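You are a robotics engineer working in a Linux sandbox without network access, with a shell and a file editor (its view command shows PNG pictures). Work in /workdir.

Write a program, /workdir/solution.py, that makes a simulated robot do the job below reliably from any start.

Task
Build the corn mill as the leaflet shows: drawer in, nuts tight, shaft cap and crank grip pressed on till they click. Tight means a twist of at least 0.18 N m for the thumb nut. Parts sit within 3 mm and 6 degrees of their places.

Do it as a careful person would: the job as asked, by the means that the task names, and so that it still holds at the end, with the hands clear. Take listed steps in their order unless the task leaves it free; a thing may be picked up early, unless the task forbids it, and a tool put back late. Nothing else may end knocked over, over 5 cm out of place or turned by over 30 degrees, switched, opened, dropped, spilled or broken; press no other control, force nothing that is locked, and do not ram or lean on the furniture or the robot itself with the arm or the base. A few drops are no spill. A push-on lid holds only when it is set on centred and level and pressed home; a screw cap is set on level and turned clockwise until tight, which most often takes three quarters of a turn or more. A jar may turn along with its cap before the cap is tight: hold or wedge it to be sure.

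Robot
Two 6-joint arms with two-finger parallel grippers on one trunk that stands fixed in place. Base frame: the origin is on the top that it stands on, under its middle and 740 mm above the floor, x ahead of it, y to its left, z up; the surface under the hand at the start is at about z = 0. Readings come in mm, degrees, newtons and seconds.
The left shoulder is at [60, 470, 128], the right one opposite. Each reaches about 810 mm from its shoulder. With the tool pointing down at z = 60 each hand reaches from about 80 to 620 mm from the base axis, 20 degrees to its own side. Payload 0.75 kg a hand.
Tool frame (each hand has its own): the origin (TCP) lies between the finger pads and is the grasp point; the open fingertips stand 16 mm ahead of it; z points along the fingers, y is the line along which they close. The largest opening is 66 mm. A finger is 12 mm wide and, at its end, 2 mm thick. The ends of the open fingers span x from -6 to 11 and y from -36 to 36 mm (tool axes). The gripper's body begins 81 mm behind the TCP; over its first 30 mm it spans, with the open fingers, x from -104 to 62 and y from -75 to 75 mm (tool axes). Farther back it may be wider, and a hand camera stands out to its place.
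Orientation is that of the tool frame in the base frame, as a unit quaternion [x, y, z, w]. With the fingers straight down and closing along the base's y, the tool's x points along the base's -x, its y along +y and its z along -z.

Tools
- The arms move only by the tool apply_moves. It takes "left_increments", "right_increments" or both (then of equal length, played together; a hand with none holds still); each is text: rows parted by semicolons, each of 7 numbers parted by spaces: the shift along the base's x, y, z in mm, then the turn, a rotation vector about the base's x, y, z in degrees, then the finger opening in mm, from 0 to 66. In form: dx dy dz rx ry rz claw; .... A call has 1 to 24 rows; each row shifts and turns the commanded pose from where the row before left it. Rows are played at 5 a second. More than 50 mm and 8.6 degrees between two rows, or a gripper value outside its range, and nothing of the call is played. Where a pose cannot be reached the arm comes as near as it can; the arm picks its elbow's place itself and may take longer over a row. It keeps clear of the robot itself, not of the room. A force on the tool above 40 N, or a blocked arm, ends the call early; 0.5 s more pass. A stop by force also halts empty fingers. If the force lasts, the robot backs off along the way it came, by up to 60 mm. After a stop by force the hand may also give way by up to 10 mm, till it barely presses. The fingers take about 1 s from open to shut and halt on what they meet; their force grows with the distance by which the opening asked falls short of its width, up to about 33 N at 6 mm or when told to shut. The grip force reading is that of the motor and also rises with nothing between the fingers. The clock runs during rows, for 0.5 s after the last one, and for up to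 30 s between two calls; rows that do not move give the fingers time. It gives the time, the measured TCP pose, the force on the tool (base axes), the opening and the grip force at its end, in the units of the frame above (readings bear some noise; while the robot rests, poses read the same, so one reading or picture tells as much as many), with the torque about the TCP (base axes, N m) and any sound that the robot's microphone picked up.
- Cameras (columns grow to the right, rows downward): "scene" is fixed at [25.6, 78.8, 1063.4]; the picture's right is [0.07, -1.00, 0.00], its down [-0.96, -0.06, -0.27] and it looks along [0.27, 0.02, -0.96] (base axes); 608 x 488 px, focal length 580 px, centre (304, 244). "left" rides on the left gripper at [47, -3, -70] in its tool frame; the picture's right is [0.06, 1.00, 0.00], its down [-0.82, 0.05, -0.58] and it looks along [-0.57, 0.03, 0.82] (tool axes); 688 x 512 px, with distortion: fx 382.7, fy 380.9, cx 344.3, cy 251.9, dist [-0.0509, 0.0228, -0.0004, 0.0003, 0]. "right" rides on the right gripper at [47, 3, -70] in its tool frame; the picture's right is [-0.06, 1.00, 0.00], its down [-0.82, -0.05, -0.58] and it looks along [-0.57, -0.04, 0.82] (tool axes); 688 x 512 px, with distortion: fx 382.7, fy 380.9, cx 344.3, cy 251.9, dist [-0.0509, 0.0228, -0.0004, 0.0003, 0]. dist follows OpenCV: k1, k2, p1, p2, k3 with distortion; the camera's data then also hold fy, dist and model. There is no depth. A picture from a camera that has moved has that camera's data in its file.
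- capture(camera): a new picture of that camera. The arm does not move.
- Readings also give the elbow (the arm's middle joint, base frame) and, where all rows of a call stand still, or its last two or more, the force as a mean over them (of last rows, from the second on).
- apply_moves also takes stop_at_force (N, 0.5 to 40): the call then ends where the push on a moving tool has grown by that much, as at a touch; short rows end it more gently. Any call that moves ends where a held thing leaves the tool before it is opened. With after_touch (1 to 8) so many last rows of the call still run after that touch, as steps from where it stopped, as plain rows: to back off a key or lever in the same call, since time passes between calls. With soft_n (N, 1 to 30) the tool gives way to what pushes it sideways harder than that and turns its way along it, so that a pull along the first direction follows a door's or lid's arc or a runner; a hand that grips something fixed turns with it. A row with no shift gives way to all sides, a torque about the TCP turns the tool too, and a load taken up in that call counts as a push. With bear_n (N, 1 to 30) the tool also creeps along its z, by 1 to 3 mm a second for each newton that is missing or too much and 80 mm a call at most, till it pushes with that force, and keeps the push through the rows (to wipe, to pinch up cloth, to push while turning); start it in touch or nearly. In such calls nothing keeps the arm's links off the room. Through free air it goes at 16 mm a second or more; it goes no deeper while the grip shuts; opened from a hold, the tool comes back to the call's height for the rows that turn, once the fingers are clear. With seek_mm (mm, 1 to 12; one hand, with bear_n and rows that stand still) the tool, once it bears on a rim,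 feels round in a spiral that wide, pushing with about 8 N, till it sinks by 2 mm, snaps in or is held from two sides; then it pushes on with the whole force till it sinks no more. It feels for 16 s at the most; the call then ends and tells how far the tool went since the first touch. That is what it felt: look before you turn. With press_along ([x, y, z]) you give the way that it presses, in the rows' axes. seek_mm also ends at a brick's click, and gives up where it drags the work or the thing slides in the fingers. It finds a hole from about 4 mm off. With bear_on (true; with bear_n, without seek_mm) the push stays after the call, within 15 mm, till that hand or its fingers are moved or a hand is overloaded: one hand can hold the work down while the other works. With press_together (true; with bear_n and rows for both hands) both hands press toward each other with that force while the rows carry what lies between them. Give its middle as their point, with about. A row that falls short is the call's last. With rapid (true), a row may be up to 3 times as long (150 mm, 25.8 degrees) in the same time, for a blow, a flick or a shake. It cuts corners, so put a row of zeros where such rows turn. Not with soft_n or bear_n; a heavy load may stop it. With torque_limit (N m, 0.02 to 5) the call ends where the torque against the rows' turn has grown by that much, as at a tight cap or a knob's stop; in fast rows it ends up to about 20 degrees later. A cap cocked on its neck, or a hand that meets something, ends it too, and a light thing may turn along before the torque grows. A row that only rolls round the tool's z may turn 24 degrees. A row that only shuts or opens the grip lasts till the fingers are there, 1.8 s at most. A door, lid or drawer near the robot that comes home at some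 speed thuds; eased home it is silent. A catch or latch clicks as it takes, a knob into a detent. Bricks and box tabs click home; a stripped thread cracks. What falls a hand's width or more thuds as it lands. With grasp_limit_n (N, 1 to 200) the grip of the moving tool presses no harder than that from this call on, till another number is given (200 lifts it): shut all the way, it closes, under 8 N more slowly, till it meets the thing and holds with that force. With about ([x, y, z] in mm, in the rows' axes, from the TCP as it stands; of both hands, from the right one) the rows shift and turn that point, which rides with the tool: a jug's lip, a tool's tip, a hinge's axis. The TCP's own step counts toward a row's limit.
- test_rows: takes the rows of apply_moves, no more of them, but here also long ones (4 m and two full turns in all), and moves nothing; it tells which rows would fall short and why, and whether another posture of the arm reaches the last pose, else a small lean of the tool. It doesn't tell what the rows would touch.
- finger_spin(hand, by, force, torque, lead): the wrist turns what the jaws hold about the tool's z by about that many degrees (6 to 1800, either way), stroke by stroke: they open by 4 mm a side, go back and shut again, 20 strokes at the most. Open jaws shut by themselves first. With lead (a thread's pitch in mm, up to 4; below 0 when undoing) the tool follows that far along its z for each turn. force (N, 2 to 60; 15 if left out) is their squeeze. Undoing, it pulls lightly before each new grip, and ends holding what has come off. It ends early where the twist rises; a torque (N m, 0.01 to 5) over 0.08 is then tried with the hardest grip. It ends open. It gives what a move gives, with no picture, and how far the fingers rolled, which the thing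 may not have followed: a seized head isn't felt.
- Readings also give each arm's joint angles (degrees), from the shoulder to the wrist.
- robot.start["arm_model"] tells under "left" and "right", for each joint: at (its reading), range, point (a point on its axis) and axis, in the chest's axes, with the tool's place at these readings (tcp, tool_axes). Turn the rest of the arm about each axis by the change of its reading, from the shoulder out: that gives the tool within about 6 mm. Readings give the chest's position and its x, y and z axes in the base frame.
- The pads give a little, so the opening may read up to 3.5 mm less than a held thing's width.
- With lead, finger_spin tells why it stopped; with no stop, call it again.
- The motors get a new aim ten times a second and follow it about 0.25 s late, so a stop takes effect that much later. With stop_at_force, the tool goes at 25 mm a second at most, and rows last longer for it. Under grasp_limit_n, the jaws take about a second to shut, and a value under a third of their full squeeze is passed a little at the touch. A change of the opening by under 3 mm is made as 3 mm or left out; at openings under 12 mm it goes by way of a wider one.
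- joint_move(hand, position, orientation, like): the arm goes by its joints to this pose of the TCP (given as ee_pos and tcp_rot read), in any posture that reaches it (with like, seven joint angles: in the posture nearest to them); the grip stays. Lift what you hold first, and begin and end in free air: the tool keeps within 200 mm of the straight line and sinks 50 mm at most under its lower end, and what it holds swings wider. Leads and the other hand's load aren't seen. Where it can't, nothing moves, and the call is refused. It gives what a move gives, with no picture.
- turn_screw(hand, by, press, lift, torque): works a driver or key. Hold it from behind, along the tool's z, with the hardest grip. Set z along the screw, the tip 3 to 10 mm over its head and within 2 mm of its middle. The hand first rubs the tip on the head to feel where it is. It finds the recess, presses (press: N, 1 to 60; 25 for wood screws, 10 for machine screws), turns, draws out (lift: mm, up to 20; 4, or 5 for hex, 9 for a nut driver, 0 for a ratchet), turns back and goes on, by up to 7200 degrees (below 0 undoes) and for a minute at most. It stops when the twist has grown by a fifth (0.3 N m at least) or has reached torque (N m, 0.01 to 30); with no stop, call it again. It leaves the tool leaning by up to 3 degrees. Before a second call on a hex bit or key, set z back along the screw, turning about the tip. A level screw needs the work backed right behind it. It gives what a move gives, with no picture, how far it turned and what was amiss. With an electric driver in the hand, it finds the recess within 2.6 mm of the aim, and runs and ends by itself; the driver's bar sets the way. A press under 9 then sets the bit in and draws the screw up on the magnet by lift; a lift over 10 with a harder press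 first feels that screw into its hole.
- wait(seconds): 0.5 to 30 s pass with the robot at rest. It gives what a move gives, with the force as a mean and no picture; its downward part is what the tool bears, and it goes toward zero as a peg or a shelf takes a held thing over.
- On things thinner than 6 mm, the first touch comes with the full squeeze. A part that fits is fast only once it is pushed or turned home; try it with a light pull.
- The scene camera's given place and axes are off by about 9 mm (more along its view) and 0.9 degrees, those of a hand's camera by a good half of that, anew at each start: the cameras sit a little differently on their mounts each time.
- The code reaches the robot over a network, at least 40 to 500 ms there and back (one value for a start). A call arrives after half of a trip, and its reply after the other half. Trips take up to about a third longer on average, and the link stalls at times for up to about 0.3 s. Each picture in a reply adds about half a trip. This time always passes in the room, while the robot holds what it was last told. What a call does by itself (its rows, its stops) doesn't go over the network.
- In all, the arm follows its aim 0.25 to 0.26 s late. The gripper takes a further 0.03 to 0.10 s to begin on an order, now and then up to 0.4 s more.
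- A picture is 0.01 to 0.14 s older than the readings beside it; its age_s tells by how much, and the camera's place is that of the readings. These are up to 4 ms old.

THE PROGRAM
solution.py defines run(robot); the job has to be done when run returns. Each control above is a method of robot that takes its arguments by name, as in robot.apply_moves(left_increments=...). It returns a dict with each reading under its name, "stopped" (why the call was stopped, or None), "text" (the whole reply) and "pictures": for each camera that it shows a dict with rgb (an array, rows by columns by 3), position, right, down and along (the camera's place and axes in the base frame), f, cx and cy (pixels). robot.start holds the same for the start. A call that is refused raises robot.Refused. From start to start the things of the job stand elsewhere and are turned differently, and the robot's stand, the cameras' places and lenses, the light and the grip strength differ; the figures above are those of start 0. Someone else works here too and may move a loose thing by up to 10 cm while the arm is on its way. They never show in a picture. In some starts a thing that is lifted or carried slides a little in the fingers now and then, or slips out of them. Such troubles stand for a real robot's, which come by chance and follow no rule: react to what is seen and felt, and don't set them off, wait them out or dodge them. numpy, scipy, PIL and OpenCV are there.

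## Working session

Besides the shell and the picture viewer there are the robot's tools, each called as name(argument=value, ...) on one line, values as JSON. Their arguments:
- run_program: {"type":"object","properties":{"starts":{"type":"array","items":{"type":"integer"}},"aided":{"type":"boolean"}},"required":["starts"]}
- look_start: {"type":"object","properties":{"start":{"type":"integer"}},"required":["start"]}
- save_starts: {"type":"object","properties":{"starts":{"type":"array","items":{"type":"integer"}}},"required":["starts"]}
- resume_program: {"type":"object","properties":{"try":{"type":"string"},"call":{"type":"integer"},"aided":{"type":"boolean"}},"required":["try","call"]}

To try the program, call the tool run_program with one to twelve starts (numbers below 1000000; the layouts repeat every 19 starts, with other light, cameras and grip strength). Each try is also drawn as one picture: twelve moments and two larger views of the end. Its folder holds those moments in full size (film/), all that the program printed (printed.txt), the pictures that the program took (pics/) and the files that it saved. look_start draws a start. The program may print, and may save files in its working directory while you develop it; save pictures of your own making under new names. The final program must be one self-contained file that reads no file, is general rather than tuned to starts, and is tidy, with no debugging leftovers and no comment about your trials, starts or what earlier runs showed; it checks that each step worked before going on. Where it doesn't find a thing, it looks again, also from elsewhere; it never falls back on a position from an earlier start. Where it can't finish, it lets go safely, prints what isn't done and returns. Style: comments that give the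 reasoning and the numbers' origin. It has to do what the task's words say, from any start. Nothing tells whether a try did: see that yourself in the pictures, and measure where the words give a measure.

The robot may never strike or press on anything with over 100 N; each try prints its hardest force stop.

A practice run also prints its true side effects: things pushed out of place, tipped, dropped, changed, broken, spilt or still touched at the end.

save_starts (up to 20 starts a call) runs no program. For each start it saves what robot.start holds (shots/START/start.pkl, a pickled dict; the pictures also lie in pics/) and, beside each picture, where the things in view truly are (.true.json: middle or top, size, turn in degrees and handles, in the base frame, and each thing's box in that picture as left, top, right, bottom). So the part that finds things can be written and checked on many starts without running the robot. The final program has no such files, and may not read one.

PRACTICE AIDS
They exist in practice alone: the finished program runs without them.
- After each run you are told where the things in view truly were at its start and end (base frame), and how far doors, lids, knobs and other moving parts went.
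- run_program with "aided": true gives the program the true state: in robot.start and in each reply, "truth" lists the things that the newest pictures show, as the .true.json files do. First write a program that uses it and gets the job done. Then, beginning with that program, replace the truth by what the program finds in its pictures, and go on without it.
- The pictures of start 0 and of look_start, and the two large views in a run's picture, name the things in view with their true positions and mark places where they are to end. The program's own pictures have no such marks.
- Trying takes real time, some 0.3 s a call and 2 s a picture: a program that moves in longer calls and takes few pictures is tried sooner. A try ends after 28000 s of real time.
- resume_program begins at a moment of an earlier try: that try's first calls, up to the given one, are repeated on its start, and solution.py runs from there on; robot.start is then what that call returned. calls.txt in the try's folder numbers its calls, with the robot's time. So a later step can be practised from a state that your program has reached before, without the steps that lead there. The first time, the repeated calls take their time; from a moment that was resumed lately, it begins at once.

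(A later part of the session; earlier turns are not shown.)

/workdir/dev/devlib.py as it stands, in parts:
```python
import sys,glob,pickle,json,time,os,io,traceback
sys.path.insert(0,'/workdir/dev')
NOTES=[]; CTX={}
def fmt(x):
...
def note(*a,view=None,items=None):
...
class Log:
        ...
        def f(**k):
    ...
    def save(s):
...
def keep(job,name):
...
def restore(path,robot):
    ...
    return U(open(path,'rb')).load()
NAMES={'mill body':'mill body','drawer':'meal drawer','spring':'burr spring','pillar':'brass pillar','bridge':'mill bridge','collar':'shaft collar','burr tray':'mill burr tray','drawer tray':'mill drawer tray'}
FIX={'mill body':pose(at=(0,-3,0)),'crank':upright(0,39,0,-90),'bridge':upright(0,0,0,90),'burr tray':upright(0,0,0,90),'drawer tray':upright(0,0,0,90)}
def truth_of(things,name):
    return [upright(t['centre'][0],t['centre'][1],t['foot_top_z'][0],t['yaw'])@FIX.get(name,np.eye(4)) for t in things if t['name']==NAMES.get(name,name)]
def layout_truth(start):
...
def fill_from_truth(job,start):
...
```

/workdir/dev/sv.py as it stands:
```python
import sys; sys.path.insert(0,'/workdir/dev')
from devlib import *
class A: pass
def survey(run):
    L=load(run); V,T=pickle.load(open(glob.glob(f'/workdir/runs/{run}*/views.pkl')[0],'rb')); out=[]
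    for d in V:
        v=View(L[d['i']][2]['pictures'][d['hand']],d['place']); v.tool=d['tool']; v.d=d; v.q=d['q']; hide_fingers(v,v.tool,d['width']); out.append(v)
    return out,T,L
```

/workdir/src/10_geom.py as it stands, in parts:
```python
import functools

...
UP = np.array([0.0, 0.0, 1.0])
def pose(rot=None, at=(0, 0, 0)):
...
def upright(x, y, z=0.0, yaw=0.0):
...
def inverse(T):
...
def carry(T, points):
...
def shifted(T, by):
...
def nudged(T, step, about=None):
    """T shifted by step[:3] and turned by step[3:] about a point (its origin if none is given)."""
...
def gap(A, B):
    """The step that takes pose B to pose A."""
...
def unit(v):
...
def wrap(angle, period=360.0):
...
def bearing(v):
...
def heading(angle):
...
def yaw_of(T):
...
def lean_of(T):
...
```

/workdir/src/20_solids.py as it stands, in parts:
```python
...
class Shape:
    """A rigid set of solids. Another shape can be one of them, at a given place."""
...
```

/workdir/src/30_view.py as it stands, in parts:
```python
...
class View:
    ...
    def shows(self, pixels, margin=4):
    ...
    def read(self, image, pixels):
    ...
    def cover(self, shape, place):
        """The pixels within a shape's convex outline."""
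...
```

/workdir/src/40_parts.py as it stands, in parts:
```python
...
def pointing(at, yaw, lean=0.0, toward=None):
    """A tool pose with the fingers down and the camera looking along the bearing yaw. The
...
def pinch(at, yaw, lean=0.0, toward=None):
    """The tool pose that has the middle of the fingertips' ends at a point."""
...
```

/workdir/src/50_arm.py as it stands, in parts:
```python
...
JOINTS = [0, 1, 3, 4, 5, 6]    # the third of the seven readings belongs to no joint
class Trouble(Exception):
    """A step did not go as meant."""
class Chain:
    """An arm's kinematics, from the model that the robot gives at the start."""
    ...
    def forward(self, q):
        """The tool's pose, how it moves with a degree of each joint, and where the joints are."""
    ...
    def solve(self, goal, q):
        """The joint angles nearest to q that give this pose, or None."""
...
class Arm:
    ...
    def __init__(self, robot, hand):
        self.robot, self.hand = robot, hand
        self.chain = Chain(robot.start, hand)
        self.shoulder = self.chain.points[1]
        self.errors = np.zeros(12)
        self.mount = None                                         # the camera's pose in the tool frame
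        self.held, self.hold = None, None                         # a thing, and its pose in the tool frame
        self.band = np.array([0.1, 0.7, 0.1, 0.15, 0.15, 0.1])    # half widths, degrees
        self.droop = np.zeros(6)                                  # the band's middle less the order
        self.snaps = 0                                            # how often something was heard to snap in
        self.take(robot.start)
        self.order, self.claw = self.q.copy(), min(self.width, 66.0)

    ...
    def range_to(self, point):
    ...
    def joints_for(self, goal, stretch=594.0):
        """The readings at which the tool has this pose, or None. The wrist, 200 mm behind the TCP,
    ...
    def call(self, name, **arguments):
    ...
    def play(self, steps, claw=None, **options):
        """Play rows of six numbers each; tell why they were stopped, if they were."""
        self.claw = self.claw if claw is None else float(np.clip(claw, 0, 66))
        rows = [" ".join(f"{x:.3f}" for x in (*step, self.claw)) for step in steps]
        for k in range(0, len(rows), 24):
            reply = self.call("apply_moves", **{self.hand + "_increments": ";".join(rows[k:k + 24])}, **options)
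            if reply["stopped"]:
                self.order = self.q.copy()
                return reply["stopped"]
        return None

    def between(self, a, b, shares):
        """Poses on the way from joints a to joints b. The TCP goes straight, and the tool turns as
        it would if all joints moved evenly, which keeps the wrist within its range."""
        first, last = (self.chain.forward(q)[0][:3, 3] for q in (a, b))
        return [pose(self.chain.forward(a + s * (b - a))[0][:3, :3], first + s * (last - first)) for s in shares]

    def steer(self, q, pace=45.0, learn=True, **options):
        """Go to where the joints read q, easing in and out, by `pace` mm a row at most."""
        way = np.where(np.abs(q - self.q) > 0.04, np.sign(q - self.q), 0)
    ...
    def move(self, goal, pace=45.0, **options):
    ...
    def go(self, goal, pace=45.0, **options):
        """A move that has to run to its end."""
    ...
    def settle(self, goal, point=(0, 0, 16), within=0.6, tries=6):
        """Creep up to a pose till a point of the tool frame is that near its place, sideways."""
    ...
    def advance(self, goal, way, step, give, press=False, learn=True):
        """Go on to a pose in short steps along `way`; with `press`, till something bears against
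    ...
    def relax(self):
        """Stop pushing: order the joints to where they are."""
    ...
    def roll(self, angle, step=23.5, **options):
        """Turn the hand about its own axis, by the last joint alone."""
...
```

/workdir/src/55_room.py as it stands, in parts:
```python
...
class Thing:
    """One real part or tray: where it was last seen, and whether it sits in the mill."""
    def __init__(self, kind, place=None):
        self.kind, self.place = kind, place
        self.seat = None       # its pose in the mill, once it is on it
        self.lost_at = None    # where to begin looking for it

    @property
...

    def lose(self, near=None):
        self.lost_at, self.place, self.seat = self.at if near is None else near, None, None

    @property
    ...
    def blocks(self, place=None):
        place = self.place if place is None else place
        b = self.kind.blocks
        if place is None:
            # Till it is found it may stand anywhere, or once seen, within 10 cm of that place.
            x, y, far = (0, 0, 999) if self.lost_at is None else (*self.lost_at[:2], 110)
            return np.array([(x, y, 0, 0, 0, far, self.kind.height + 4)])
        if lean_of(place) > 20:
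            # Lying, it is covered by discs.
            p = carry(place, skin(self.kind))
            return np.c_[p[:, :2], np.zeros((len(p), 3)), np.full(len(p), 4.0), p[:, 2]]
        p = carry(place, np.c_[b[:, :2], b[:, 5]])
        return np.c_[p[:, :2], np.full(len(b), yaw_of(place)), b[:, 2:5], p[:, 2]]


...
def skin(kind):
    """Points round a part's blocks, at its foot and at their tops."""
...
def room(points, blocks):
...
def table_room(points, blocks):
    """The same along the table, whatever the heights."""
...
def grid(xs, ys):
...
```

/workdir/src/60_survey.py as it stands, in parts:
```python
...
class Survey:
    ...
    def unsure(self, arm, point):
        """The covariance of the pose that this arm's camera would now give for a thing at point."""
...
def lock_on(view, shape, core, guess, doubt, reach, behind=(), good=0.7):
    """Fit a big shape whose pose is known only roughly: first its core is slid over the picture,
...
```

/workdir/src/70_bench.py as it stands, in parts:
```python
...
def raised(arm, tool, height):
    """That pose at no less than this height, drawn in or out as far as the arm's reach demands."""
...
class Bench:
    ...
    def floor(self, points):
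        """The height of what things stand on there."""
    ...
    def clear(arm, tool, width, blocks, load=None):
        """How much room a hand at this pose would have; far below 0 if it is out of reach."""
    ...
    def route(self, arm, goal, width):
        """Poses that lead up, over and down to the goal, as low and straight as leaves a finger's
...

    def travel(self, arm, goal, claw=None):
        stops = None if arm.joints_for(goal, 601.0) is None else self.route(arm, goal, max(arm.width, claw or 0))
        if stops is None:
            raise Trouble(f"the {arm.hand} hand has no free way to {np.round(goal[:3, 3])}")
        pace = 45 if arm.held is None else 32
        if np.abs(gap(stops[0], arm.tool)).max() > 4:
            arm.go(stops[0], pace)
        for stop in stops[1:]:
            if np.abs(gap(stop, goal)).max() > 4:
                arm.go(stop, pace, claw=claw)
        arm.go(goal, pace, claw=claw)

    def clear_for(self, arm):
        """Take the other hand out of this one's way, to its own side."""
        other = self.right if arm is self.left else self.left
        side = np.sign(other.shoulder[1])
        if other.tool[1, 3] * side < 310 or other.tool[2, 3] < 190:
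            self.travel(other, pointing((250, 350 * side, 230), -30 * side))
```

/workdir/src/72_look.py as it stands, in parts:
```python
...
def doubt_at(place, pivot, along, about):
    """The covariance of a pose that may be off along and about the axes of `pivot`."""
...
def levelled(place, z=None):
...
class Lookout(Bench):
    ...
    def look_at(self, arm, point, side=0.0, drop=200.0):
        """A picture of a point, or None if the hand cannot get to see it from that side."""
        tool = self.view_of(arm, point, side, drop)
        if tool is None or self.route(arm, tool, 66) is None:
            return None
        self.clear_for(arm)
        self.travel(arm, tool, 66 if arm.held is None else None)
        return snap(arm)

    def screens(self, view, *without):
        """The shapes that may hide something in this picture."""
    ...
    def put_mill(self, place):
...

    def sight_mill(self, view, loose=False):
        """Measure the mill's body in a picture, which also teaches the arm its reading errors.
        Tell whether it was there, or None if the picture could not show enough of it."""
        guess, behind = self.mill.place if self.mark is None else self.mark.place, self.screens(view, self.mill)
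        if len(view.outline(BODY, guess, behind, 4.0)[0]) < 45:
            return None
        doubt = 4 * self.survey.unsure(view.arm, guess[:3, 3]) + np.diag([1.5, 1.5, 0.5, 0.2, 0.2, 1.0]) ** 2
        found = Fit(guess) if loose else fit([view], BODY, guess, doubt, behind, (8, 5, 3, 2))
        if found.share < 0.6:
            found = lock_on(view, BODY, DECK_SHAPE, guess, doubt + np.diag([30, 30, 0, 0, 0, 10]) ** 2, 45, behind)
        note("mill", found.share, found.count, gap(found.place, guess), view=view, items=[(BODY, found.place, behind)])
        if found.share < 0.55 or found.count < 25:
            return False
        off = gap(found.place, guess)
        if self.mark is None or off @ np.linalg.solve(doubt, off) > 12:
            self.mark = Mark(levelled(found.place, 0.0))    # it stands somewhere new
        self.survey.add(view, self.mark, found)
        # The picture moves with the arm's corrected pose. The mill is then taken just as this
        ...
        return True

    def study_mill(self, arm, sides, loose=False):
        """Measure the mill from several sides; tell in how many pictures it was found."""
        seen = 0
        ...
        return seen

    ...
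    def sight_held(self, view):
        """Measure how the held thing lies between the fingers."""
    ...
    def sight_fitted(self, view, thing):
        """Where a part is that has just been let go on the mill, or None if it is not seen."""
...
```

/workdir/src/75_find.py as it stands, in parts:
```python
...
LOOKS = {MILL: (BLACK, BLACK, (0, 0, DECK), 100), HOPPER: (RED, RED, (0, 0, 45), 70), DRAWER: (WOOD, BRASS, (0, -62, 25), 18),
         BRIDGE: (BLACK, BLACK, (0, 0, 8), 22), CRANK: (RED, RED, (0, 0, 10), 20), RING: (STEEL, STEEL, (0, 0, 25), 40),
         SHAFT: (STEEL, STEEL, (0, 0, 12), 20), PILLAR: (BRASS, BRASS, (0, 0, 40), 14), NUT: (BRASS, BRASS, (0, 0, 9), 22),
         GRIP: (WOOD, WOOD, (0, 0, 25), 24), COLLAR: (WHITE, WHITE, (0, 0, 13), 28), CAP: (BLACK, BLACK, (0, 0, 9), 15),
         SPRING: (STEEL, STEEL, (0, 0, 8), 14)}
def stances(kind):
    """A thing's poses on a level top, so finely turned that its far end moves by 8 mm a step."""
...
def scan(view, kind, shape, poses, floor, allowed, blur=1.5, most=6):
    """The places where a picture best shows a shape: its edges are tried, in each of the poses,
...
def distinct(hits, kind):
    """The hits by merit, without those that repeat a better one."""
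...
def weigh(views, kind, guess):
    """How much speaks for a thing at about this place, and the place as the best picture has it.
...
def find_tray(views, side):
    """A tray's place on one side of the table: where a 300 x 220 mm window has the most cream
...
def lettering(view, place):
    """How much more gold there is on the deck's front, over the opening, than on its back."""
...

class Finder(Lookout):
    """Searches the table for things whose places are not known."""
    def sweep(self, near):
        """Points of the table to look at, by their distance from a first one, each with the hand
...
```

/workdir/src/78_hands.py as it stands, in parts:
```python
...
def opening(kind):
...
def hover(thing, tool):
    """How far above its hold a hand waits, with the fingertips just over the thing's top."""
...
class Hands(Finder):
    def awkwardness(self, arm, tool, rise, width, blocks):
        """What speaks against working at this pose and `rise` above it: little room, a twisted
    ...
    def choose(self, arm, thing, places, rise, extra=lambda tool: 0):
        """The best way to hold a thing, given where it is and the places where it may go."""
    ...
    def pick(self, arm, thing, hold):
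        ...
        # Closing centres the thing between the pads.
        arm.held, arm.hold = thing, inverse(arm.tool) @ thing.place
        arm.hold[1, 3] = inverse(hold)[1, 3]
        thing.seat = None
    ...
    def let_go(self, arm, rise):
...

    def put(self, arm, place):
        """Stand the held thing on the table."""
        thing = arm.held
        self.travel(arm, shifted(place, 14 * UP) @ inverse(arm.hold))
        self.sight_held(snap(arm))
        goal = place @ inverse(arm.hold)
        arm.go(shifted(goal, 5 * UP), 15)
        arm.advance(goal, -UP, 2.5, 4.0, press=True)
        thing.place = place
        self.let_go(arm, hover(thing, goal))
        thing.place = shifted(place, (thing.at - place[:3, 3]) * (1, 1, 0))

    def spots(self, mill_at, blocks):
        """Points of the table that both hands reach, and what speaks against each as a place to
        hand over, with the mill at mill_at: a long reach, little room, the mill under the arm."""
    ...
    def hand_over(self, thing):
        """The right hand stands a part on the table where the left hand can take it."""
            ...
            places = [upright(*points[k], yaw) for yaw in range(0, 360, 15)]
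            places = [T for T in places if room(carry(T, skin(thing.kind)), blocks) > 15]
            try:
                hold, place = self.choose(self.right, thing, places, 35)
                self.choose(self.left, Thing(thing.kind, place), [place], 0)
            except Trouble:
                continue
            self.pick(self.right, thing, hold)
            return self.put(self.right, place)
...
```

View /workdir/runs/022_start2/film.png

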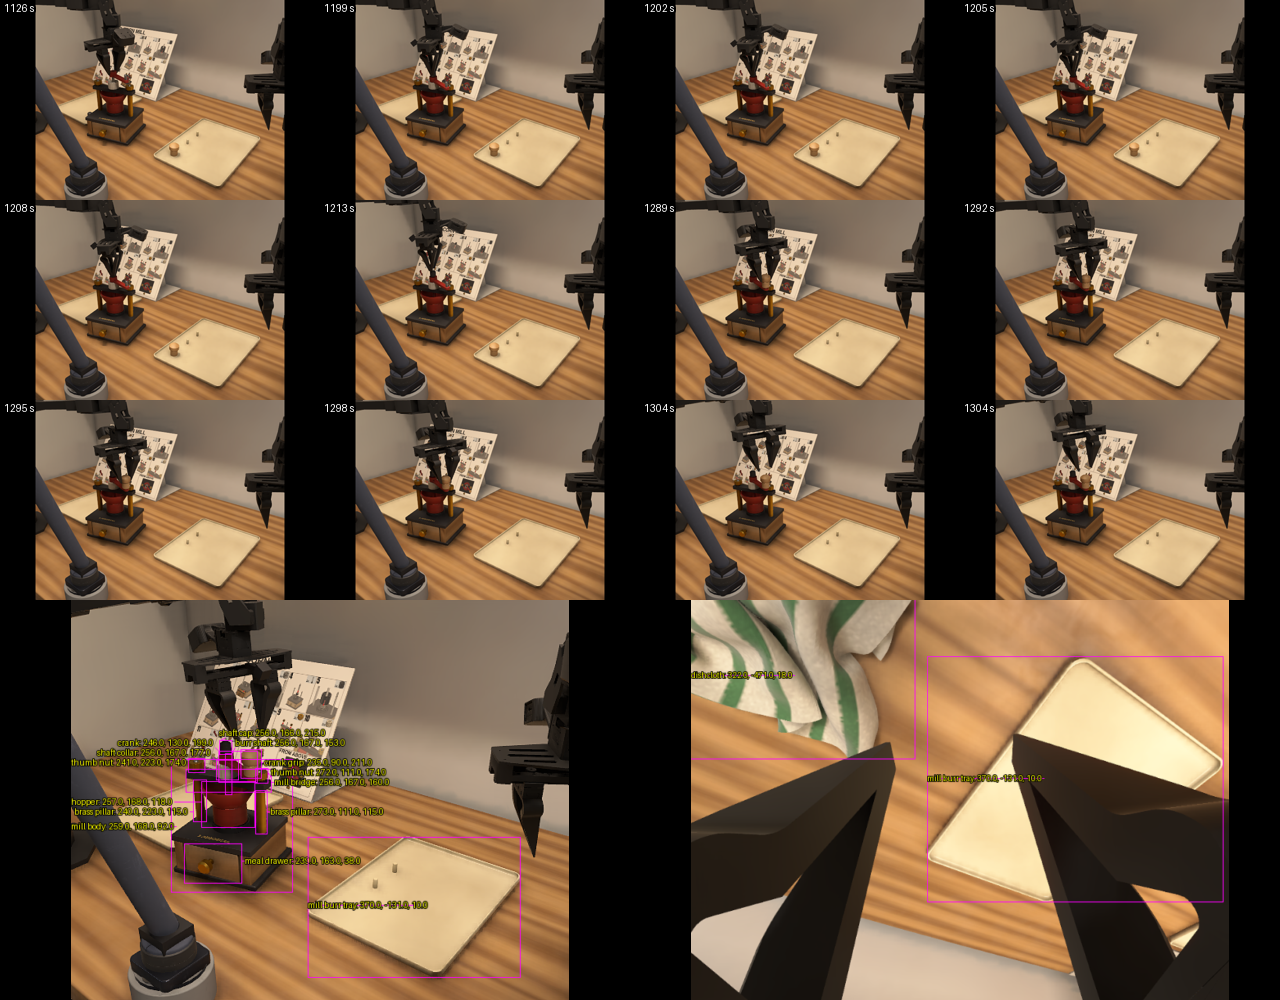

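```bash
cd /workdir && python3 - <<'E'
p='src/75_find.py'; s=open(p).read()
a=s.index('class Finder(Lookout)')
s=s[:a]+'''def sweep(near):
    """Points all over the table, by their distance from a first one."""
    points = grid(range(130, 440, 150), range(-520, 530, 210))
    return [near * np.array([1.0, 1.0, 0.0])] + sorted(points, key=lambda p: np.linalg.norm(p - near))


class Finder(Lookout):
    """Searches the table for things whose places are not known."""

    def nearer(self, point):
        """The hand that sees a point better; the left one, which does the fine work, is preferred."""
        return self.left if self.left.range_to(point) < max(560, self.right.range_to(point)) else self.right

    def spot_mill(self, view):
        """The mill's place in a picture, though maybe turned by half a turn; or None."""
        if view is None:
            return None
        body, deck = self.mill_shapes()
        hits = scan(view, MILL, deck, [upright(0, 0, 0, yaw) for yaw in range(0, 180, 6)],
                    lambda p: 0.0, lambda p: p[:, 0] > 60, 3.0, 3)
        best = Fit(None)
        for _, guess in hits:
            for yaw in (0, 180):
                found = lock_on(view, body, deck, guess @ upright(0, 0, 0, yaw), (15, 15, 15, 4, 4, 6), 16)
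                if found.count > 80 and found.share > best.share:
                    best = found
            if best.share > 0.8:
                break
        note("spot mill", best.share, best.count, view=view, items=[(body, best.place, ())] if best.count else [])
        return best.place if best.share > 0.62 else None

    def find_mill(self):
        """Find the body, tell its front from its back, and measure it with the left hand."""
        for point in sweep(np.array([330.0, 80, 0]) if self.mill.haunt is None else self.mill.haunt[:3] * (1, 1, 0)):
            arm = self.nearer(point)
            rough = self.spot_mill(self.look_at(arm, point, 0, 235 if self.mill.haunt is None else 280))
            for side in () if rough is None else (0, 45, -45):
                view = self.look_at(arm, rough[:3, 3] * (1, 1, 0) + 60 * UP, side, 215)
                place = self.spot_mill(view)
                gold = 0.0 if place is None else lettering(view, place)
                note("gold", gold)
                if abs(gold) > 0.1:
                    self.put_mill(levelled(place @ upright(0, 0, 0, 0 if gold > 0 else 180), 0.0))
                    self.mark = None
                    if self.study_mill(self.left, (0, 45, -45), True):
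                        return
                    self.lose_mill()
        raise Trouble("the mill's body is not to be seen")

    def detect(self, views, thing):
        """Look for one part in some pictures of the same ground, apart from all that is known."""
        kind, known = thing.kind, self.blocks(*self.trays, *(t for t in self.parts if t.place is None))

        def free(points):
            return (table_room(points, known) > 0) & (points[:, 0] > -60) & (points[:, 0] < 620)

        hits = distinct([hit for view in views for hit in scan(view, kind, kind.shape, stances(kind), self.floor, free)], kind)
        weighed = [weigh(views, kind, place) for _, place in hits[:6]]
        merit, place = max(weighed, key=lambda w: w[0], default=(0.0, None))
        note("detect " + kind.name, np.array([w[0] * 10 for w in weighed]), place is not None and place[:3, 3])
        if merit > 0.15 * len(views):
            thing.place = levelled(place, float(self.floor(place[None, :3, 3])[0]))
            for view in views:
                view.hidden |= view.cover(kind.shape, place)

    def detect_all(self, views, things):
        views = [view for view in views if view is not None]
        for view in views:
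            for thing in [self.mill] + self.parts:
                if thing.place is not None and thing is not view.arm.held:
                    view.hidden |= view.cover(thing.kind.shape, thing.place)
        for thing in sorted(things, key=lambda t: list(LOOKS).index(t.kind)):
            if thing.place is None and views:
                self.detect(views, thing)

    def search(self, things, near):
        """Look round a point, and then ever farther from it, till these parts are found."""
        for point in sweep(near):
            if all(thing.place is not None for thing in things):
                return
            arm = self.nearer(point)
            self.detect_all([self.look_at(arm, point, side * np.sign(arm.shoulder[1])) for side in (0, 50)], things)
        missing = [thing.kind.name for thing in things if thing.place is None]
        if missing:
            raise Trouble("not found on the table: " + ", ".join(missing))

    def find_all(self):
        """Find the body, on which both arms learn their errors, then each side's tray and parts."""
        if self.mill.place is None:
            self.find_mill()
        if self.study_mill(self.right, (0, 35, -35), True) + self.study_mill(self.left, (0,)) < 3:
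            raise Trouble("the two hands do not agree on the mill's place")
        sides = {}
        for arm, tray in zip((self.right, self.left), self.trays):
            side = np.sign(arm.shoulder[1])
            first = [self.look_at(arm, np.array([330.0, y * side, 0]), 25 * side) for y in (200, 330)]
            rough = find_tray([view for view in first if view is not None], side)
            if rough is None:
                raise Trouble(f"no tray is seen before the {arm.hand} hand")
            views = [self.look_at(arm, rough[:3, 3] + (x, 0, 0), turn * side) for x, turn in ((40, 0), (20, 50), (-120, 0))]
            sides[arm] = [view for view in views if view is not None]
            found = find_tray([view for view in first + views if view is not None], side)
            tray.place = rough if found is None else found
        for views in sides.values():
            self.detect_all(views, self.parts)
        self.search(self.parts, self.trays[1].at - (170, 0, 0))
'''
open(p,'w').write(s)

p='src/55_room.py'; s=open(p).read()
s=s.replace('''        self.lost_at = None    # where to begin looking for it
''','''        self.haunt = None      # once it is lost, a block within which it will be
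''')
s=s.replace('''    def lose(self, near=None):
        self.lost_at, self.place, self.seat = self.at if near is None else near, None, None
''','''    def lose(self, top=0.0):
        far = 100 + np.linalg.norm(skin(self.kind)[:, :2], axis=1).max()
        self.haunt = np.array([*self.at[:2], 0, 0, 0, far, max(top, self.kind.height + 4)])
        self.place = self.seat = None
''')
s=s.replace('''            # Till it is found it may stand anywhere, or once seen, within 10 cm of that place.
            x, y, far = (0, 0, 999) if self.lost_at is None else (*self.lost_at[:2], 110)
            return np.array([(x, y, 0, 0, 0, far, self.kind.height + 4)])
''','''            return np.array([(0, 0, 0, 0, 0, 999, self.kind.height + 4) if self.haunt is None else self.haunt])
''')
open(p,'w').write(s)

p='src/72_look.py'; s=open(p).read()
s=s.replace('''    def sight_mill(self, view, loose=False):''','''    def lose_mill(self):
        self.mill.lose(max([ROD_TOP] + [part.blocks()[:, 6].max() for part in self.parts if part.fitted]))

    def mill_shapes(self):
        """The body, and its deck alone, each with the parts on it as things that merely hide."""
        fitted = [part.kind.shape.at(part.seat, 0.0) for part in self.parts if part.fitted]
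        return Shape([BODY] + fitted), Shape([DECK_SHAPE] + fitted)

    def sight_mill(self, view, loose=False):''')
s=s.replace('''        guess, behind = self.mill.place if self.mark is None else self.mark.place, self.screens(view, self.mill)
        if len(view.outline(BODY, guess, behind, 4.0)[0]) < 45:
            return None
        doubt = 4 * self.survey.unsure(view.arm, guess[:3, 3]) + np.diag([1.5, 1.5, 0.5, 0.2, 0.2, 1.0]) ** 2
        found = Fit(guess) if loose else fit([view], BODY, guess, doubt, behind, (8, 5, 3, 2))
        if found.share < 0.6:
            found = lock_on(view, BODY, DECK_SHAPE, guess, doubt + np.diag([30, 30, 0, 0, 0, 10]) ** 2, 45, behind)
        note("mill", found.share, found.count, gap(found.place, guess), view=view, items=[(BODY, found.place, behind)])
''','''        guess, (body, deck) = self.mill.place if self.mark is None else self.mark.place, self.mill_shapes()
        behind = self.screens(view, self.mill, *(part for part in self.parts if part.fitted))
        if len(view.outline(body, guess, behind, 4.0)[0]) < 45:
            return None
        doubt = 4 * self.survey.unsure(view.arm, guess[:3, 3]) + np.diag([1.5, 1.5, 0.5, 0.2, 0.2, 1.0]) ** 2
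        found = Fit(guess) if loose else fit([view], body, guess, doubt, behind, (8, 5, 3, 2))
        if found.share < 0.6:
            found = lock_on(view, body, deck, guess, doubt + np.diag([30, 30, 0, 0, 0, 10]) ** 2, 45, behind)
        note("mill", found.share, found.count, gap(found.place, guess), view=view, items=[(body, found.place, behind)])
''')
s=s.replace('''    def study_mill(self''','''    def mill_picture(self, arm):
        """A picture from where the hand is, in which the mill is measured anew if it shows."""
        view = snap(arm)
        if self.sight_mill(view) is False:
            self.lose_mill()
            raise Trouble("the mill is not where it was")
        return view

    def study_mill(self''')
open(p,'w').write(s)

p='src/50_arm.py'; s=open(p).read()
s=s.replace('''            if reply["stopped"]:
                self.order = self.q.copy()
                return reply["stopped"]
        return None
''','''            if reply["stopped"]:
                note("stopped", reply["stopped"], self.width, self.force)
                self.order = self.q.copy()
                if self.held is not None:
                    self.call("wait", seconds=1.0)    # time for the fingers to shut, if they are empty
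                break
        if self.held is not None and self.claw == 0 and self.width < 0.8:
            thing, self.held = self.held, None
            thing.place = self.tool @ self.hold
            thing.lose()
            raise Trouble(f"the {thing.kind.name} slipped out of the {self.hand} hand")
        return reply["stopped"]
''')
s=s.replace('''        self.held, self.hold = None, None                         # a thing, and its pose in the tool frame
''','''        self.held, self.hold = None, None                         # a thing, and its pose in the tool frame
        self.rest = None                                          # where that thing can be set down
''')
open(p,'w').write(s)

p='src/70_bench.py'; s=open(p).read()
s=s.replace('''    def travel(self, arm, goal, claw=None):
        stops = None''','''    def rise(self, arm):
        """Go straight up till the hand, and what it holds, is clear of everything."""
        blocks = self.blocks()
        load = None if arm.held is None else carry(arm.hold, skin(arm.held.kind))
        stops = [T for T in (shifted(arm.tool, z * UP) for z in range(0, 170, 6)) if arm.joints_for(T, 597.0) is not None]
        free = next((T for T in stops if self.clear(arm, T, arm.width, blocks, load) > 3), None)
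        if free is not None and free[2, 3] > arm.tool[2, 3] + 1:
            arm.go(shifted(free, 4 * UP), 20, learn=False)

    def travel(self, arm, goal, claw=None):
        self.rise(arm)
        stops = None''')
s=s.replace("pointing((250, 350 * side, 230), -30 * side)","pointing((250, 350 * side, 270), -30 * side)")
open(p,'w').write(s)

p='src/72_look.py'; s=open(p).read()
s=s.replace('''        if tool is None or self.route(arm, tool, 66) is None:
            return None
        self.clear_for(arm)
''','''        if tool is None:
            return None
        self.clear_for(arm)
        self.rise(arm)
        if self.route(arm, tool, 66) is None:
            return None
''')
open(p,'w').write(s)

p='src/78_hands.py'; s=open(p).read()
s=s.replace('''        arm.held, arm.hold = thing, inverse(arm.tool) @ thing.place
''','''        arm.held, arm.hold, arm.rest = thing, inverse(arm.tool) @ thing.place, thing.place
''')
a=s.index('    def put(self'); b=s.index('    def spots')
s=s[:a]+'''    def put(self, arm, place):
        """Stand the held thing on the table."""
        thing, arm.rest = arm.held, place
        self.travel(arm, shifted(place, 14 * UP) @ inverse(arm.hold))
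        self.sight_held(snap(arm))
        goal = place @ inverse(arm.hold)
        arm.go(shifted(goal, 5 * UP), 15)
        left = arm.advance(goal, -UP, 2.5, 4.0, press=True)
        note("put", left, arm.force)
        thing.place = place
        self.let_go(arm, hover(thing, goal))
        thing.place = shifted(place, (thing.at - place[:3, 3]) * (1, 1, 0))

'''+s[b:]
s=s.replace('''                self.choose(self.left, Thing(thing.kind, place), [place], 0)
            except Trouble:
                continue
''','''                self.choose(self.left, Thing(thing.kind, place), [place], 0)
            except Trouble:
                continue
''')
s=s.replace('''            places = [T for T in places if room(carry(T, skin(thing.kind)), blocks) > 15]
''','''            places = [T for T in places if room(carry(T, skin(thing.kind)), blocks) > 15 and (
                thing.kind.round or all(self.left.joints_for(T @ hold) is not None for hold in thing.kind.holds))]
''')
open(p,'w').write(s)
E
cat > src/79_stand.py <<'E'


# ------------------------------------------------------------------------------- placing the body

class Stand(Hands):
    """Brings the body to where the left hand can work on it from straight above."""

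    def plan_stand(self, with_lane):
        """The points over which to slide the body to the best stand. That is 300 to 370 mm from
        the left shoulder, near a place for handing over and, at first, has a free lane in front
        of its opening. The drawer passes over the trays' rims, so those may lie in the lane."""
        arm, now = self.left, self.mill.place
        fitted = [part for part in self.parts if part.fitted]
        blocks = self.blocks(self.mill, *fitted)
        xs, ys = (now[k, 3] + 8 * np.arange(np.ceil((a - now[k, 3]) / 8), (b - now[k, 3]) / 8)
                  for k, a, b in ((0, 100, 560), (1, -140, 400)))
        stands = grid(xs, ys)
        outline = np.vstack([skin(MILL)[::2]] + [carry(part.seat, skin(DRAWER))[::2] for part in fitted if part.kind is DRAWER])
        outline = cv2.convexHull(outline[:, :2].astype(np.float32))[:, 0]
        foot = np.vstack([np.linspace(a, b, 1 + int(np.linalg.norm(b - a) / 14), False) for a, b in zip(outline, np.roll(outline, 1, 0))])
        space = np.min([table_room(stands + now[:3, :2] @ p, blocks) for p in foot], axis=0)

        reach = np.linalg.norm((stands - arm.shoulder)[:, :2], axis=1)
        moved = np.linalg.norm((stands - now[:3, 3])[:, :2], axis=1)
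        cost = 3 * np.maximum(0, reach - 370) + 3 * np.maximum(0, 300 - reach) + 0.3 * moved + 60 * (moved > 1)
        cost += self.spots(stands, blocks)[1].min(axis=1) + 2 * np.maximum(0, 25 - space) + 9999 * ((space < 12) & (moved > 1))
        if with_lane:
            drawer = next(part for part in self.parts if part.kind is DRAWER)
            beside = self.blocks(self.mill, drawer, *self.trays)
            lane = np.min([table_room(stands + now[:3, :3] @ p, beside) for p in grid(range(-52, 53, 26), range(-225, -64, 20))], axis=0)
            hand = np.linalg.norm((stands + now[:3, :3] @ (0, -195, 0) - arm.shoulder)[:, :2], axis=1)
            cost += 4 * np.maximum(0, 30 - lane) + 2 * np.maximum(0, hand - 500) + 9999 * ((lane < 10) | (hand < 220) | (hand > 555))

        least, chart = min(space[moved.argmin()] - 2, 12), space.reshape(len(xs), len(ys)).astype(np.float32)

        def free(a, b):
            cells = (np.linspace(a, b, 30)[..., :2] - (xs[0], ys[0])) / 8
            return cv2.remap(chart, cells[..., ::-1].reshape(30, -1, 2).astype(np.float32), None, cv2.INTER_LINEAR,
                             borderMode=cv2.BORDER_REPLICATE).min(axis=0) >= least

        corners = stands[free(now[:3, 3], stands) & (space > 12)]
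        for k in np.argsort(cost)[:300]:
            if cost[k] > 9000:
                break
            if free(now[:3, 3], stands[k]).all():
                return [stands[k]] if moved[k] > 1 else []
            through = corners[free(corners, stands[k])] if len(corners) else corners
            if len(through):
                detour = np.linalg.norm(through - now[:3, 3], axis=1) + np.linalg.norm(through - stands[k], axis=1)
                return [through[(detour - 3 * np.minimum(table_room(through, blocks), 120)).argmin()], stands[k]]
        raise Trouble("there is no free place for the mill")

    def grasp_to_slide(self, way):
        """The tool pose, in the body's frame, and the post that it takes: the pin, or a rod where
        the pin is out of reach. The hand stands upright and closes along the pull: so the pads
        cannot slip off, and they keep the body from tipping."""
        arm, mill, options = self.left, self.mill, []
        others = self.blocks(mill)
        for x in (0, ROD, -ROD):
            rods = mill.blocks()[[k for k, at in ((4, ROD), (5, -ROD)) if at != x]]
            for yaw, lean in itertools.product((*range(-120, -59, 10), *range(60, 121, 10)), (0, 8, 16)):
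                tool = pinch(carry(mill.place, (x, 0, 90 + lean / 3)), bearing(way) + yaw, lean)
                if self.clear(arm, tool, 26, np.vstack([rods, others])) > 2.5:
                    cost = abs(x) + abs(abs(yaw) - 90) + 3 * lean + abs(arm.joints_for(tool, 601.0)[5]) / 10
                    options.append((cost, inverse(mill.place) @ tool, x))
        if not options:
            raise Trouble("the mill's body is out of reach")
        return min(options, key=lambda option: option[0])[1:]

    def slide_mill(self, to):
        """The body weighs some 2.5 kg, too much to lift, so it is drawn over the table."""
        arm, mill = self.left, self.mill
        grasp, post = self.grasp_to_slide(to - mill.at)
        self.clear_for(arm)
        self.travel(arm, raised(arm, mill.place @ grasp, 215), 26)
        self.mill_picture(arm)
        tool, way = mill.place @ grasp, (to - mill.at) * (1, 1, 0)
        if post:
            way *= min(1.0, 90 / np.linalg.norm(way))    # drawn by a rod, it turns as it goes
        for rise in (60, 35, 12):
            arm.go(raised(arm, tool, tool[2, 3] + rise), 20)
        arm.settle(tool, within=1.5, tries=3)
        if not 4 < arm.grip(0) < 13:
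            arm.grip(26)
            raise Trouble("the fingers did not close on the mill's pin")
        lead, along = np.array([0, 0, 5.0]), unit(way)
        for _ in range(30):
            gone = arm.tool[:3, 3] - tool[:3, 3]
            left = (way - gone) @ along
            if left < 6 or arm.width < 3:
                break
            # The order runs ahead of the hand. It draws up by some 8 N, which eases the friction.
            aim = tool[:3, 3] + along * (gone @ along + min(left, 24))
            stopped = arm.move(pose(tool[:3, :3], aim + lead), 8, learn=False)
            miss = (aim - arm.tool[:3, 3]) * (1, 1, 0)
            lead = lead + np.clip(0.6 * miss, -8, 8) * (not stopped)
            lead[2] = np.clip(lead[2] + 0.4 * (arm.force[2] + 10), 0, 16)
            note("pull", stopped, left, lead, arm.force, arm.width)
        moved = (arm.tool[:3, 3] - tool[:3, 3]) * (1, 1, 0)
        arm.go(shifted(tool, moved), 10, learn=False)
        arm.relax()
        arm.grip(30)
        self.put_mill(shifted(mill.place, moved))
        self.mark = None
        arm.go(shifted(arm.tool, 50 * UP), 20)
        arm.go(raised(arm, arm.tool, 225), 30)
        if not self.study_mill(arm, (0,), True):
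            self.lose_mill()
            raise Trouble("the mill is not seen after sliding it")

    def place_mill(self, with_lane):
        for _ in range(6):
            stops = self.plan_stand(with_lane)
            note("stand", self.mill.at[:2], *(p[:2] for p in stops))
            if not stops:
                return
            self.slide_mill(stops[0])
E
cat > src/80_job.py <<'E'


# ---------------------------------------------------------------------------------------- the job

SHAFT_TOP = 216.0     # with the shaft on its spring
CRANK_YAW = -30.0     # in the leaflet's view from above it points 30 degrees to the front of the bridge
# Sideways offsets (mm) to try, one after the other, when a hole does not take its pin.
PROBES = [np.zeros(3)] * 2 + [r * heading(a + 20 * r) for r, step in ((1.2, 90), (2.4, 60)) for a in range(0, 360, step)]


def at(x, z, yaw=0.0):
    return upright(x, 0, z, yaw)


class Job(Stand):
    def ready(self, thing):
        """See to it that the mill and a part are known, and the part in the left hand's reach."""
        if self.mill.place is None:
            self.find_mill()
        if thing.place is None:
            self.search([thing], thing.haunt[:3] * (1, 1, 0))
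        if self.left.range_to(thing.at) > 560:
            self.hand_over(thing)

    def seat(self, thing, seat):
        thing.seat, thing.place = seat, self.mill.place @ seat

    # The drawer

    def pusher(self, y, z=30.0):
        """The easiest pose with the fingertips at a point in front of the drawer's knob."""
        blocks = self.blocks(*self.trays, *(part for part in self.parts if part.kind is DRAWER))
        tools = [pinch(carry(self.mill.place, (0, y, z)), yaw_of(self.mill.place) + 90 + yaw) for yaw in (0, 180, 90, -90)]
        costs = [self.awkwardness(self.left, tool, 30, 0, blocks) + 8 * k for k, tool in enumerate(tools)]
        if min(costs) == np.inf:
            raise Trouble("the left hand cannot get in front of the drawer")
        return tools[int(np.argmin(costs))]

    def insert_drawer(self, drawer):
        """Hold the drawer by its front wall and feed it into the opening, which leaves it 2 mm
        all round. The deck stops the inner finger when 34 mm are still to go."""
        arm = self.left

        def out(by, aside=0.0, up=0.0):
            return self.mill.place @ pose(at=(aside, -17.5 - by, 13.5 + up))

        self.ready(drawer)
        self.place_mill(True)
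        # The hand that holds the drawer looks sideways, so the mill is measured beforehand.
        self.travel(arm, self.pusher(-180, 130), 66)
        self.mill_picture(arm)
        hold, _ = self.choose(arm, drawer, [out(130, 0, 2)], 40)
        self.pick(arm, drawer, hold)
        self.sight_held(snap(arm))
        self.travel(arm, out(132, 0, 30) @ inverse(arm.hold))
        for aside, up in ((0, 2), (0, 4), (2.5, 2), (-2.5, 2), (0, 0), (2.5, 4), (-2.5, 4), (5, 3), (-5, 3), (0, 6)):
            self.sight_held(snap(arm))
            arm.go(out(126, aside, up) @ inverse(arm.hold), 15)
            arm.settle(out(122, aside, up) @ inverse(arm.hold), carry(arm.hold, (0, 70, 0)), 0.7, 5)
            left = arm.advance(out(100, aside, up) @ inverse(arm.hold), self.mill.place[:3, 1], 4.0, 9.0, learn=False)
            note("drawer", aside, up, left, arm.force)
            if left < 11:
                break
            arm.go(out(128, aside, up) @ inverse(arm.hold), 12, learn=False)
        else:
            raise Trouble("the drawer does not go into its opening")
        for by in (80, 56, 34):
            arm.go(out(by, aside, up - 1) @ inverse(arm.hold), 12, learn=False)
            note("drawer", by, gap(arm.tool @ arm.hold, out(by)), arm.force)
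        self.let_go(arm, 50)
        self.seat(drawer, inverse(self.mill.place) @ out(34))

    def close_drawer(self, drawer):
        """Push the drawer home by its knob, with the shut fingers, and see that it is."""
        arm, home = self.left, upright(0, -17.5, 13)
        if self.mill.place is None:
            self.find_mill()
        for give in (7.0, 10.0, 13.0):
            start = drawer.seat[1, 3] - 98
            tool = self.pusher(start)
            self.travel(arm, tool, 0)
            inward = self.mill.place[:3, 1]
            left = arm.advance(shifted(tool, (-96 - start) * inward), inward, 6.0, give, press=True, learn=False)
            note("push", left, arm.force)
            arm.go(shifted(arm.tool, 15 * UP - 20 * inward), 20)
            self.seat(drawer, home)
            off = self.drawer_gap(drawer)
            if off < 2.0:
                return
            self.seat(drawer, shifted(home, (0, -off, 0)))
        raise Trouble("the drawer does not close")

    def drawer_gap(self, drawer):
        """How far the drawer stands out, seen from the front."""
        arm = self.left
        self.travel(arm, self.pusher(-165, 95), 66)
        view = self.mill_picture(arm)
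        behind, doubt = self.screens(view, drawer), doubt_at(drawer.place, drawer.place, (0.7, 9.0, 0.5), (0.3, 0.3, 0.7))
        starts = [drawer.place @ pose(at=(0, -y, 0)) for y in range(0, 45, 4)]
        found = max((fit([view], DRAWER.shape, T, doubt, behind, (4, 2)) for T in starts), key=lambda f: f.share)
        off = -carry(inverse(self.mill.place), found.place[:3, 3])[1] - 17.5
        note("drawer gap", off, found.share, found.count, view=view, items=[(DRAWER.shape, found.place, behind)])
        return off

    # Parts that go on from above

    def thread(self, seat, gate):
        """Bring the held part's hole over the tip of a pin, at the height `gate`, and down past it."""
        arm, above = self.left, gate - seat[2, 3]
        for probe in PROBES:
            self.sight_held(self.mill_picture(arm))
            goal = shifted(self.mill.place @ seat, probe) @ inverse(arm.hold)
            arm.settle(shifted(goal, (above + 3) * UP), arm.hold[:3, 3], 0.6, 7)
            note("over", gap(arm.tool, shifted(goal, (above + 3) * UP)))
            left = arm.advance(shifted(goal, (above - 8) * UP), -UP, 2.5, 7.0, learn=False)
            note("gate", gate, probe[:2], left, arm.force)
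            if left < 4:
                return
            arm.go(shifted(goal, (above + 8) * UP), 10, learn=False)
        raise Trouble(f"the {arm.held.kind.name} does not go over its pin")

    def bring(self, thing, seat, gates, cost=lambda tool: 0.0):
        """Fetch a part and lower it over the pins' tips, at the heights `gates`, onto a seat in the
        mill. Tell that seat, turned as the part has been set on."""
        arm = self.left
        self.ready(thing)
        places = [self.mill.place @ seat @ upright(0, 0, 0, yaw) for yaw in np.arange(0, 360, thing.kind.period)]
        inward, rise = self.mill.at - places[0][:3, 3], gates[0] - seat[2, 3] + 10

        def costs(tool):
            # Off the middle, the camera should look toward the mill so as to see enough of it.
            away = abs(wrap(bearing(-tool[:3, 0]) - bearing(inward))) if np.hypot(*inward[:2]) > 20 else 0.0
            return cost(tool) + away / 8

        hold, place = self.choose(arm, thing, places, rise, costs)
        seat = inverse(self.mill.place) @ place
        self.pick(arm, thing, hold)
        self.travel(arm, shifted(self.mill.place @ seat, rise * UP) @ inverse(arm.hold))
        for gate in gates:
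            goal = shifted(self.mill.place @ seat, (gate - seat[2, 3] + 10) * UP) @ inverse(arm.hold)
            if arm.tool[2, 3] > goal[2, 3] + 8:
                arm.go(goal, 12, learn=False)
            self.thread(seat, gate)
        goal = self.mill.place @ seat @ inverse(arm.hold)
        if arm.tool[2, 3] > goal[2, 3] + 14:
            arm.go(shifted(goal, 8 * UP), 10, learn=False)
        left = arm.advance(goal, -UP, 3.0, 8.0, learn=False)
        note("seat", left, arm.force)
        if left > 6:
            raise Trouble(f"the {thing.kind.name} sticks {left:.0f} mm above its seat")
        return seat

    def release(self, thing, seat, rise=30.0):
        """Let go of a part on the mill, and see that it sits."""
        arm = self.left
        self.let_go(arm, rise)
        self.seat(thing, seat)
        found = self.sight_fitted(self.mill_picture(arm), thing)

    def stack(self, thing, seat, gates, fall=0.0):
        """Set a part on. Where the hand cannot follow it right down, it slides the last `fall` mm."""
        self.release(thing, shifted(self.bring(thing, shifted(seat, fall * UP), gates), -fall * UP))

    def screw_on(self, nut, seat):
        """The nut slides down its rod till 7 mm above the bridge, where it takes the thread, of
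        about 1.1 mm pitch. From there it is turned by strokes of the wrist."""
        arm = self.left

        def grip_anew(height, roll):
            arm.relax()
            arm.grip(NUT.width + 9)
            arm.roll(roll - arm.q[5])
            tool = pointing(carry(self.mill.place @ seat, (0, 0, height + 20)), bearing(-arm.tool[:3, 0]))
            arm.settle(tool, (0, 0, 10), 0.7, 3)
            arm.grip(0)

        self.bring(nut, shifted(seat, 9 * UP), [ROD_TOP], lambda tool: 99 * (180 - lean_of(tool)))
        turned = 0.0
        for _ in range(14):
            grip_anew(max(0.0, 7 - turned / 315), 166)
            before = arm.q[5]
            stopped = arm.roll(-166 - before, torque_limit=0.12)
            turned += before - arm.q[5]
            note("stroke", turned, stopped, arm.width)
            if stopped and (turned > 1900 or before - arm.q[5] < 40):
                break
        else:
            raise Trouble("the thumb nut turns without getting tight")
        # The last joint gives by a degree for each 0.08 N m, so its lag shows the twist.
        grip_anew(0, max(arm.q[5], -120))
        for _ in range(8):
            arm.roll(-3, 1.5)
            note("tight", arm.q[5], arm.q[5] - arm.order[5], np.array(arm.reply["left_wrist_torque"]) * 100)
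            if arm.q[5] - arm.order[5] > 4:
                break
        self.release(nut, seat)

    def fit_crank(self, crank, seat):
        """The crank's hexagon has only 2 degrees of play. So it is borne down on the shaft's and
        turned till it drops on, within a sixth of a turn; then both are turned to their place."""
        arm = self.left
        rest = shifted(seat, 19 * UP) @ upright(0, 0, 0, -30)
        self.bring(crank, rest, [SHAFT_TOP], lambda tool: 0 if arm.joints_for(tool, 601.0) is None else max(0, abs(arm.joints_for(tool, 601.0)[5]) - 80))

        def aim(yaw, z):
            return self.mill.place @ seat @ upright(0, 0, z, yaw) @ inverse(arm.hold)

        def height():
            return (inverse(self.mill.place @ seat) @ arm.tool @ arm.hold)[2, 3]

        for yaw in (*range(-30, 41, 5), *range(35, -41, -5)):
            arm.go(aim(yaw, 9), 5, learn=False)
            note("hex", yaw, height(), arm.force)
            if height() < 13.5:
                break
        else:
            raise Trouble("the crank does not drop on the shaft's hexagon")
        left = arm.advance(aim(yaw, 0), -UP, 3.0, 8.0, learn=False)
        note("crank seat", left)
        if left > 5:
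            raise Trouble("the crank sticks on the shaft")
        arm.go(aim(0, 1), 10, learn=False)
        self.sight_held(self.mill_picture(arm))
        arm.go(aim(0, 1), 10, learn=False)
        self.release(crank, seat)

    def press_on(self, thing, seat, gate):
        """Set a push fit on its pin and press, about 3 N harder each time, till it snaps."""
        arm = self.left
        seat = shifted(self.bring(thing, shifted(seat, 2 * UP), [gate]), -2 * UP)
        snaps, goal = arm.snaps, self.mill.place @ seat @ inverse(arm.hold)
        for depth in np.arange(3, 34, 3):
            stopped = arm.move(shifted(goal, -depth * UP), 10, learn=False)
            note("press", depth, gap(arm.tool, goal)[:3], arm.force, arm.reply.get("heard"))
            if arm.snaps > snaps or stopped:
                break
        self.release(thing, seat)
        if arm.snaps == snaps:
            raise Trouble(f"the {thing.kind.name} does not snap on")

    # The whole

    def steps(self):
        drawer, spring, shaft, ring, hopper, pillar, other_pillar, bridge, nut, other_nut, collar, crank, grip, cap = self.parts
        crank_seat = at(0, 188, CRANK_YAW)
        return [("find the parts", self.find_all),
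                ("put the drawer in", self.insert_drawer, drawer),
                ("close the drawer", self.close_drawer, drawer),
                ("place the body", self.place_mill, False),
                ("set the spring on", self.stack, spring, at(0, 76), [PIN_TOP], 9),
                ("set the burr shaft on", self.stack, shaft, at(0, 90), [PIN_TOP]),
                ("set the ring burr on", self.stack, ring, at(0, 76), [SHAFT_TOP, 117], 23),
                ("set the hopper on", self.stack, hopper, at(0, 86), [SHAFT_TOP, 116]),
                ("set the first pillar on", self.stack, pillar, at(ROD, 76), [ROD_TOP]),
                ("set the second pillar on", self.stack, other_pillar, at(-ROD, 76), [ROD_TOP]),
                ("set the bridge on", self.stack, bridge, at(0, 154), [SHAFT_TOP, ROD_TOP]),
                ("tighten the first nut", self.screw_on, nut, at(ROD, 166)),
                ("tighten the second nut", self.screw_on, other_nut, at(-ROD, 166)),
                ("set the collar on", self.stack, collar, at(0, 166), [SHAFT_TOP]),
                ("set the crank on", self.fit_crank, crank, crank_seat),
                ("press the shaft cap on", self.press_on, cap, at(0, 206), SHAFT_TOP),
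                ("press the crank grip on", self.press_on, grip, crank_seat @ at(79.5, 5), 209)]

    def recover(self):
        """Empty both hands, setting down what they hold where it stood last, and lift them."""
        for arm in self.arms:
            if arm.held is not None:
                self.put(arm, arm.rest)
            self.rise(arm)

    def attempt(self, step, *arguments):
        for last in (False, False, False, True):
            try:
                self.recover()
                return step(*arguments)
            except Trouble as trouble:
                note("TROUBLE", trouble)
                if last:
                    raise
E
sed -i 's/^import functools/import functools\nimport itertools/' src/10_geom.py
cat > dev/devsol.py <<'E'
import sys; sys.path.insert(0,'/workdir/dev')
from devlib import *
def tell_step(job,rb,thing):
    T=rb.capture(camera='scene').get('truth',[]); B=truth_of(T,'mill body')
    if B and isinstance(thing,Thing):
        for t in T:
            if t['name']==NAMES.get(thing.kind.name,thing.kind.name): note('TRUE',t['name'],carry(inverse(B[0]),t['centre']),t['foot_top_z'],'yaw',wrap(t['yaw']-yaw_of(B[0])),'tilt',t['tilt'])
def run_dev(robot,first=0,last=99,state=None,hook=None):
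    if state: state=glob.glob('/workdir/runs/'+state.replace('/','*/'))[0]
    rb=Log(robot,int(state.split('_')[-1][:-4]) if state else 0); k=-1
    try:
        job=restore(state,rb) if state else Job(rb)
        if hook: hook(job,rb)
        for k,(name,*step) in enumerate(job.steps()):
            if first<=k<=last:
                note('## STEP',k,name); job.attempt(*step); tell_step(job,rb,step[1] if len(step)>1 else None); keep(job,f'{k} {name}')
        print('done')
    except Exception:
        s=traceback.format_exc(); note('EXC',s.splitlines()[-1]); open('exc.txt','w').write(s); print('step',k,s.splitlines()[-1][:150])
    rb.save()
def exp(robot,state,f):
    base=int(state.split('_')[-1][:-4]); rb=Log(robot,base)
    try: f(restore(glob.glob('/workdir/runs/'+state.replace('/','*/'))[0],rb),rb)
    except Exception:
        s=traceback.format_exc(); note('EXC',s.splitlines()[-1]); open('exc.txt','w').write(s); print(s[-500:])
    rb.save()
E
cat > dev/fake.py <<'E'
"""kinematic stand-in for the robot: catches coding errors and checks the planners, no vision"""
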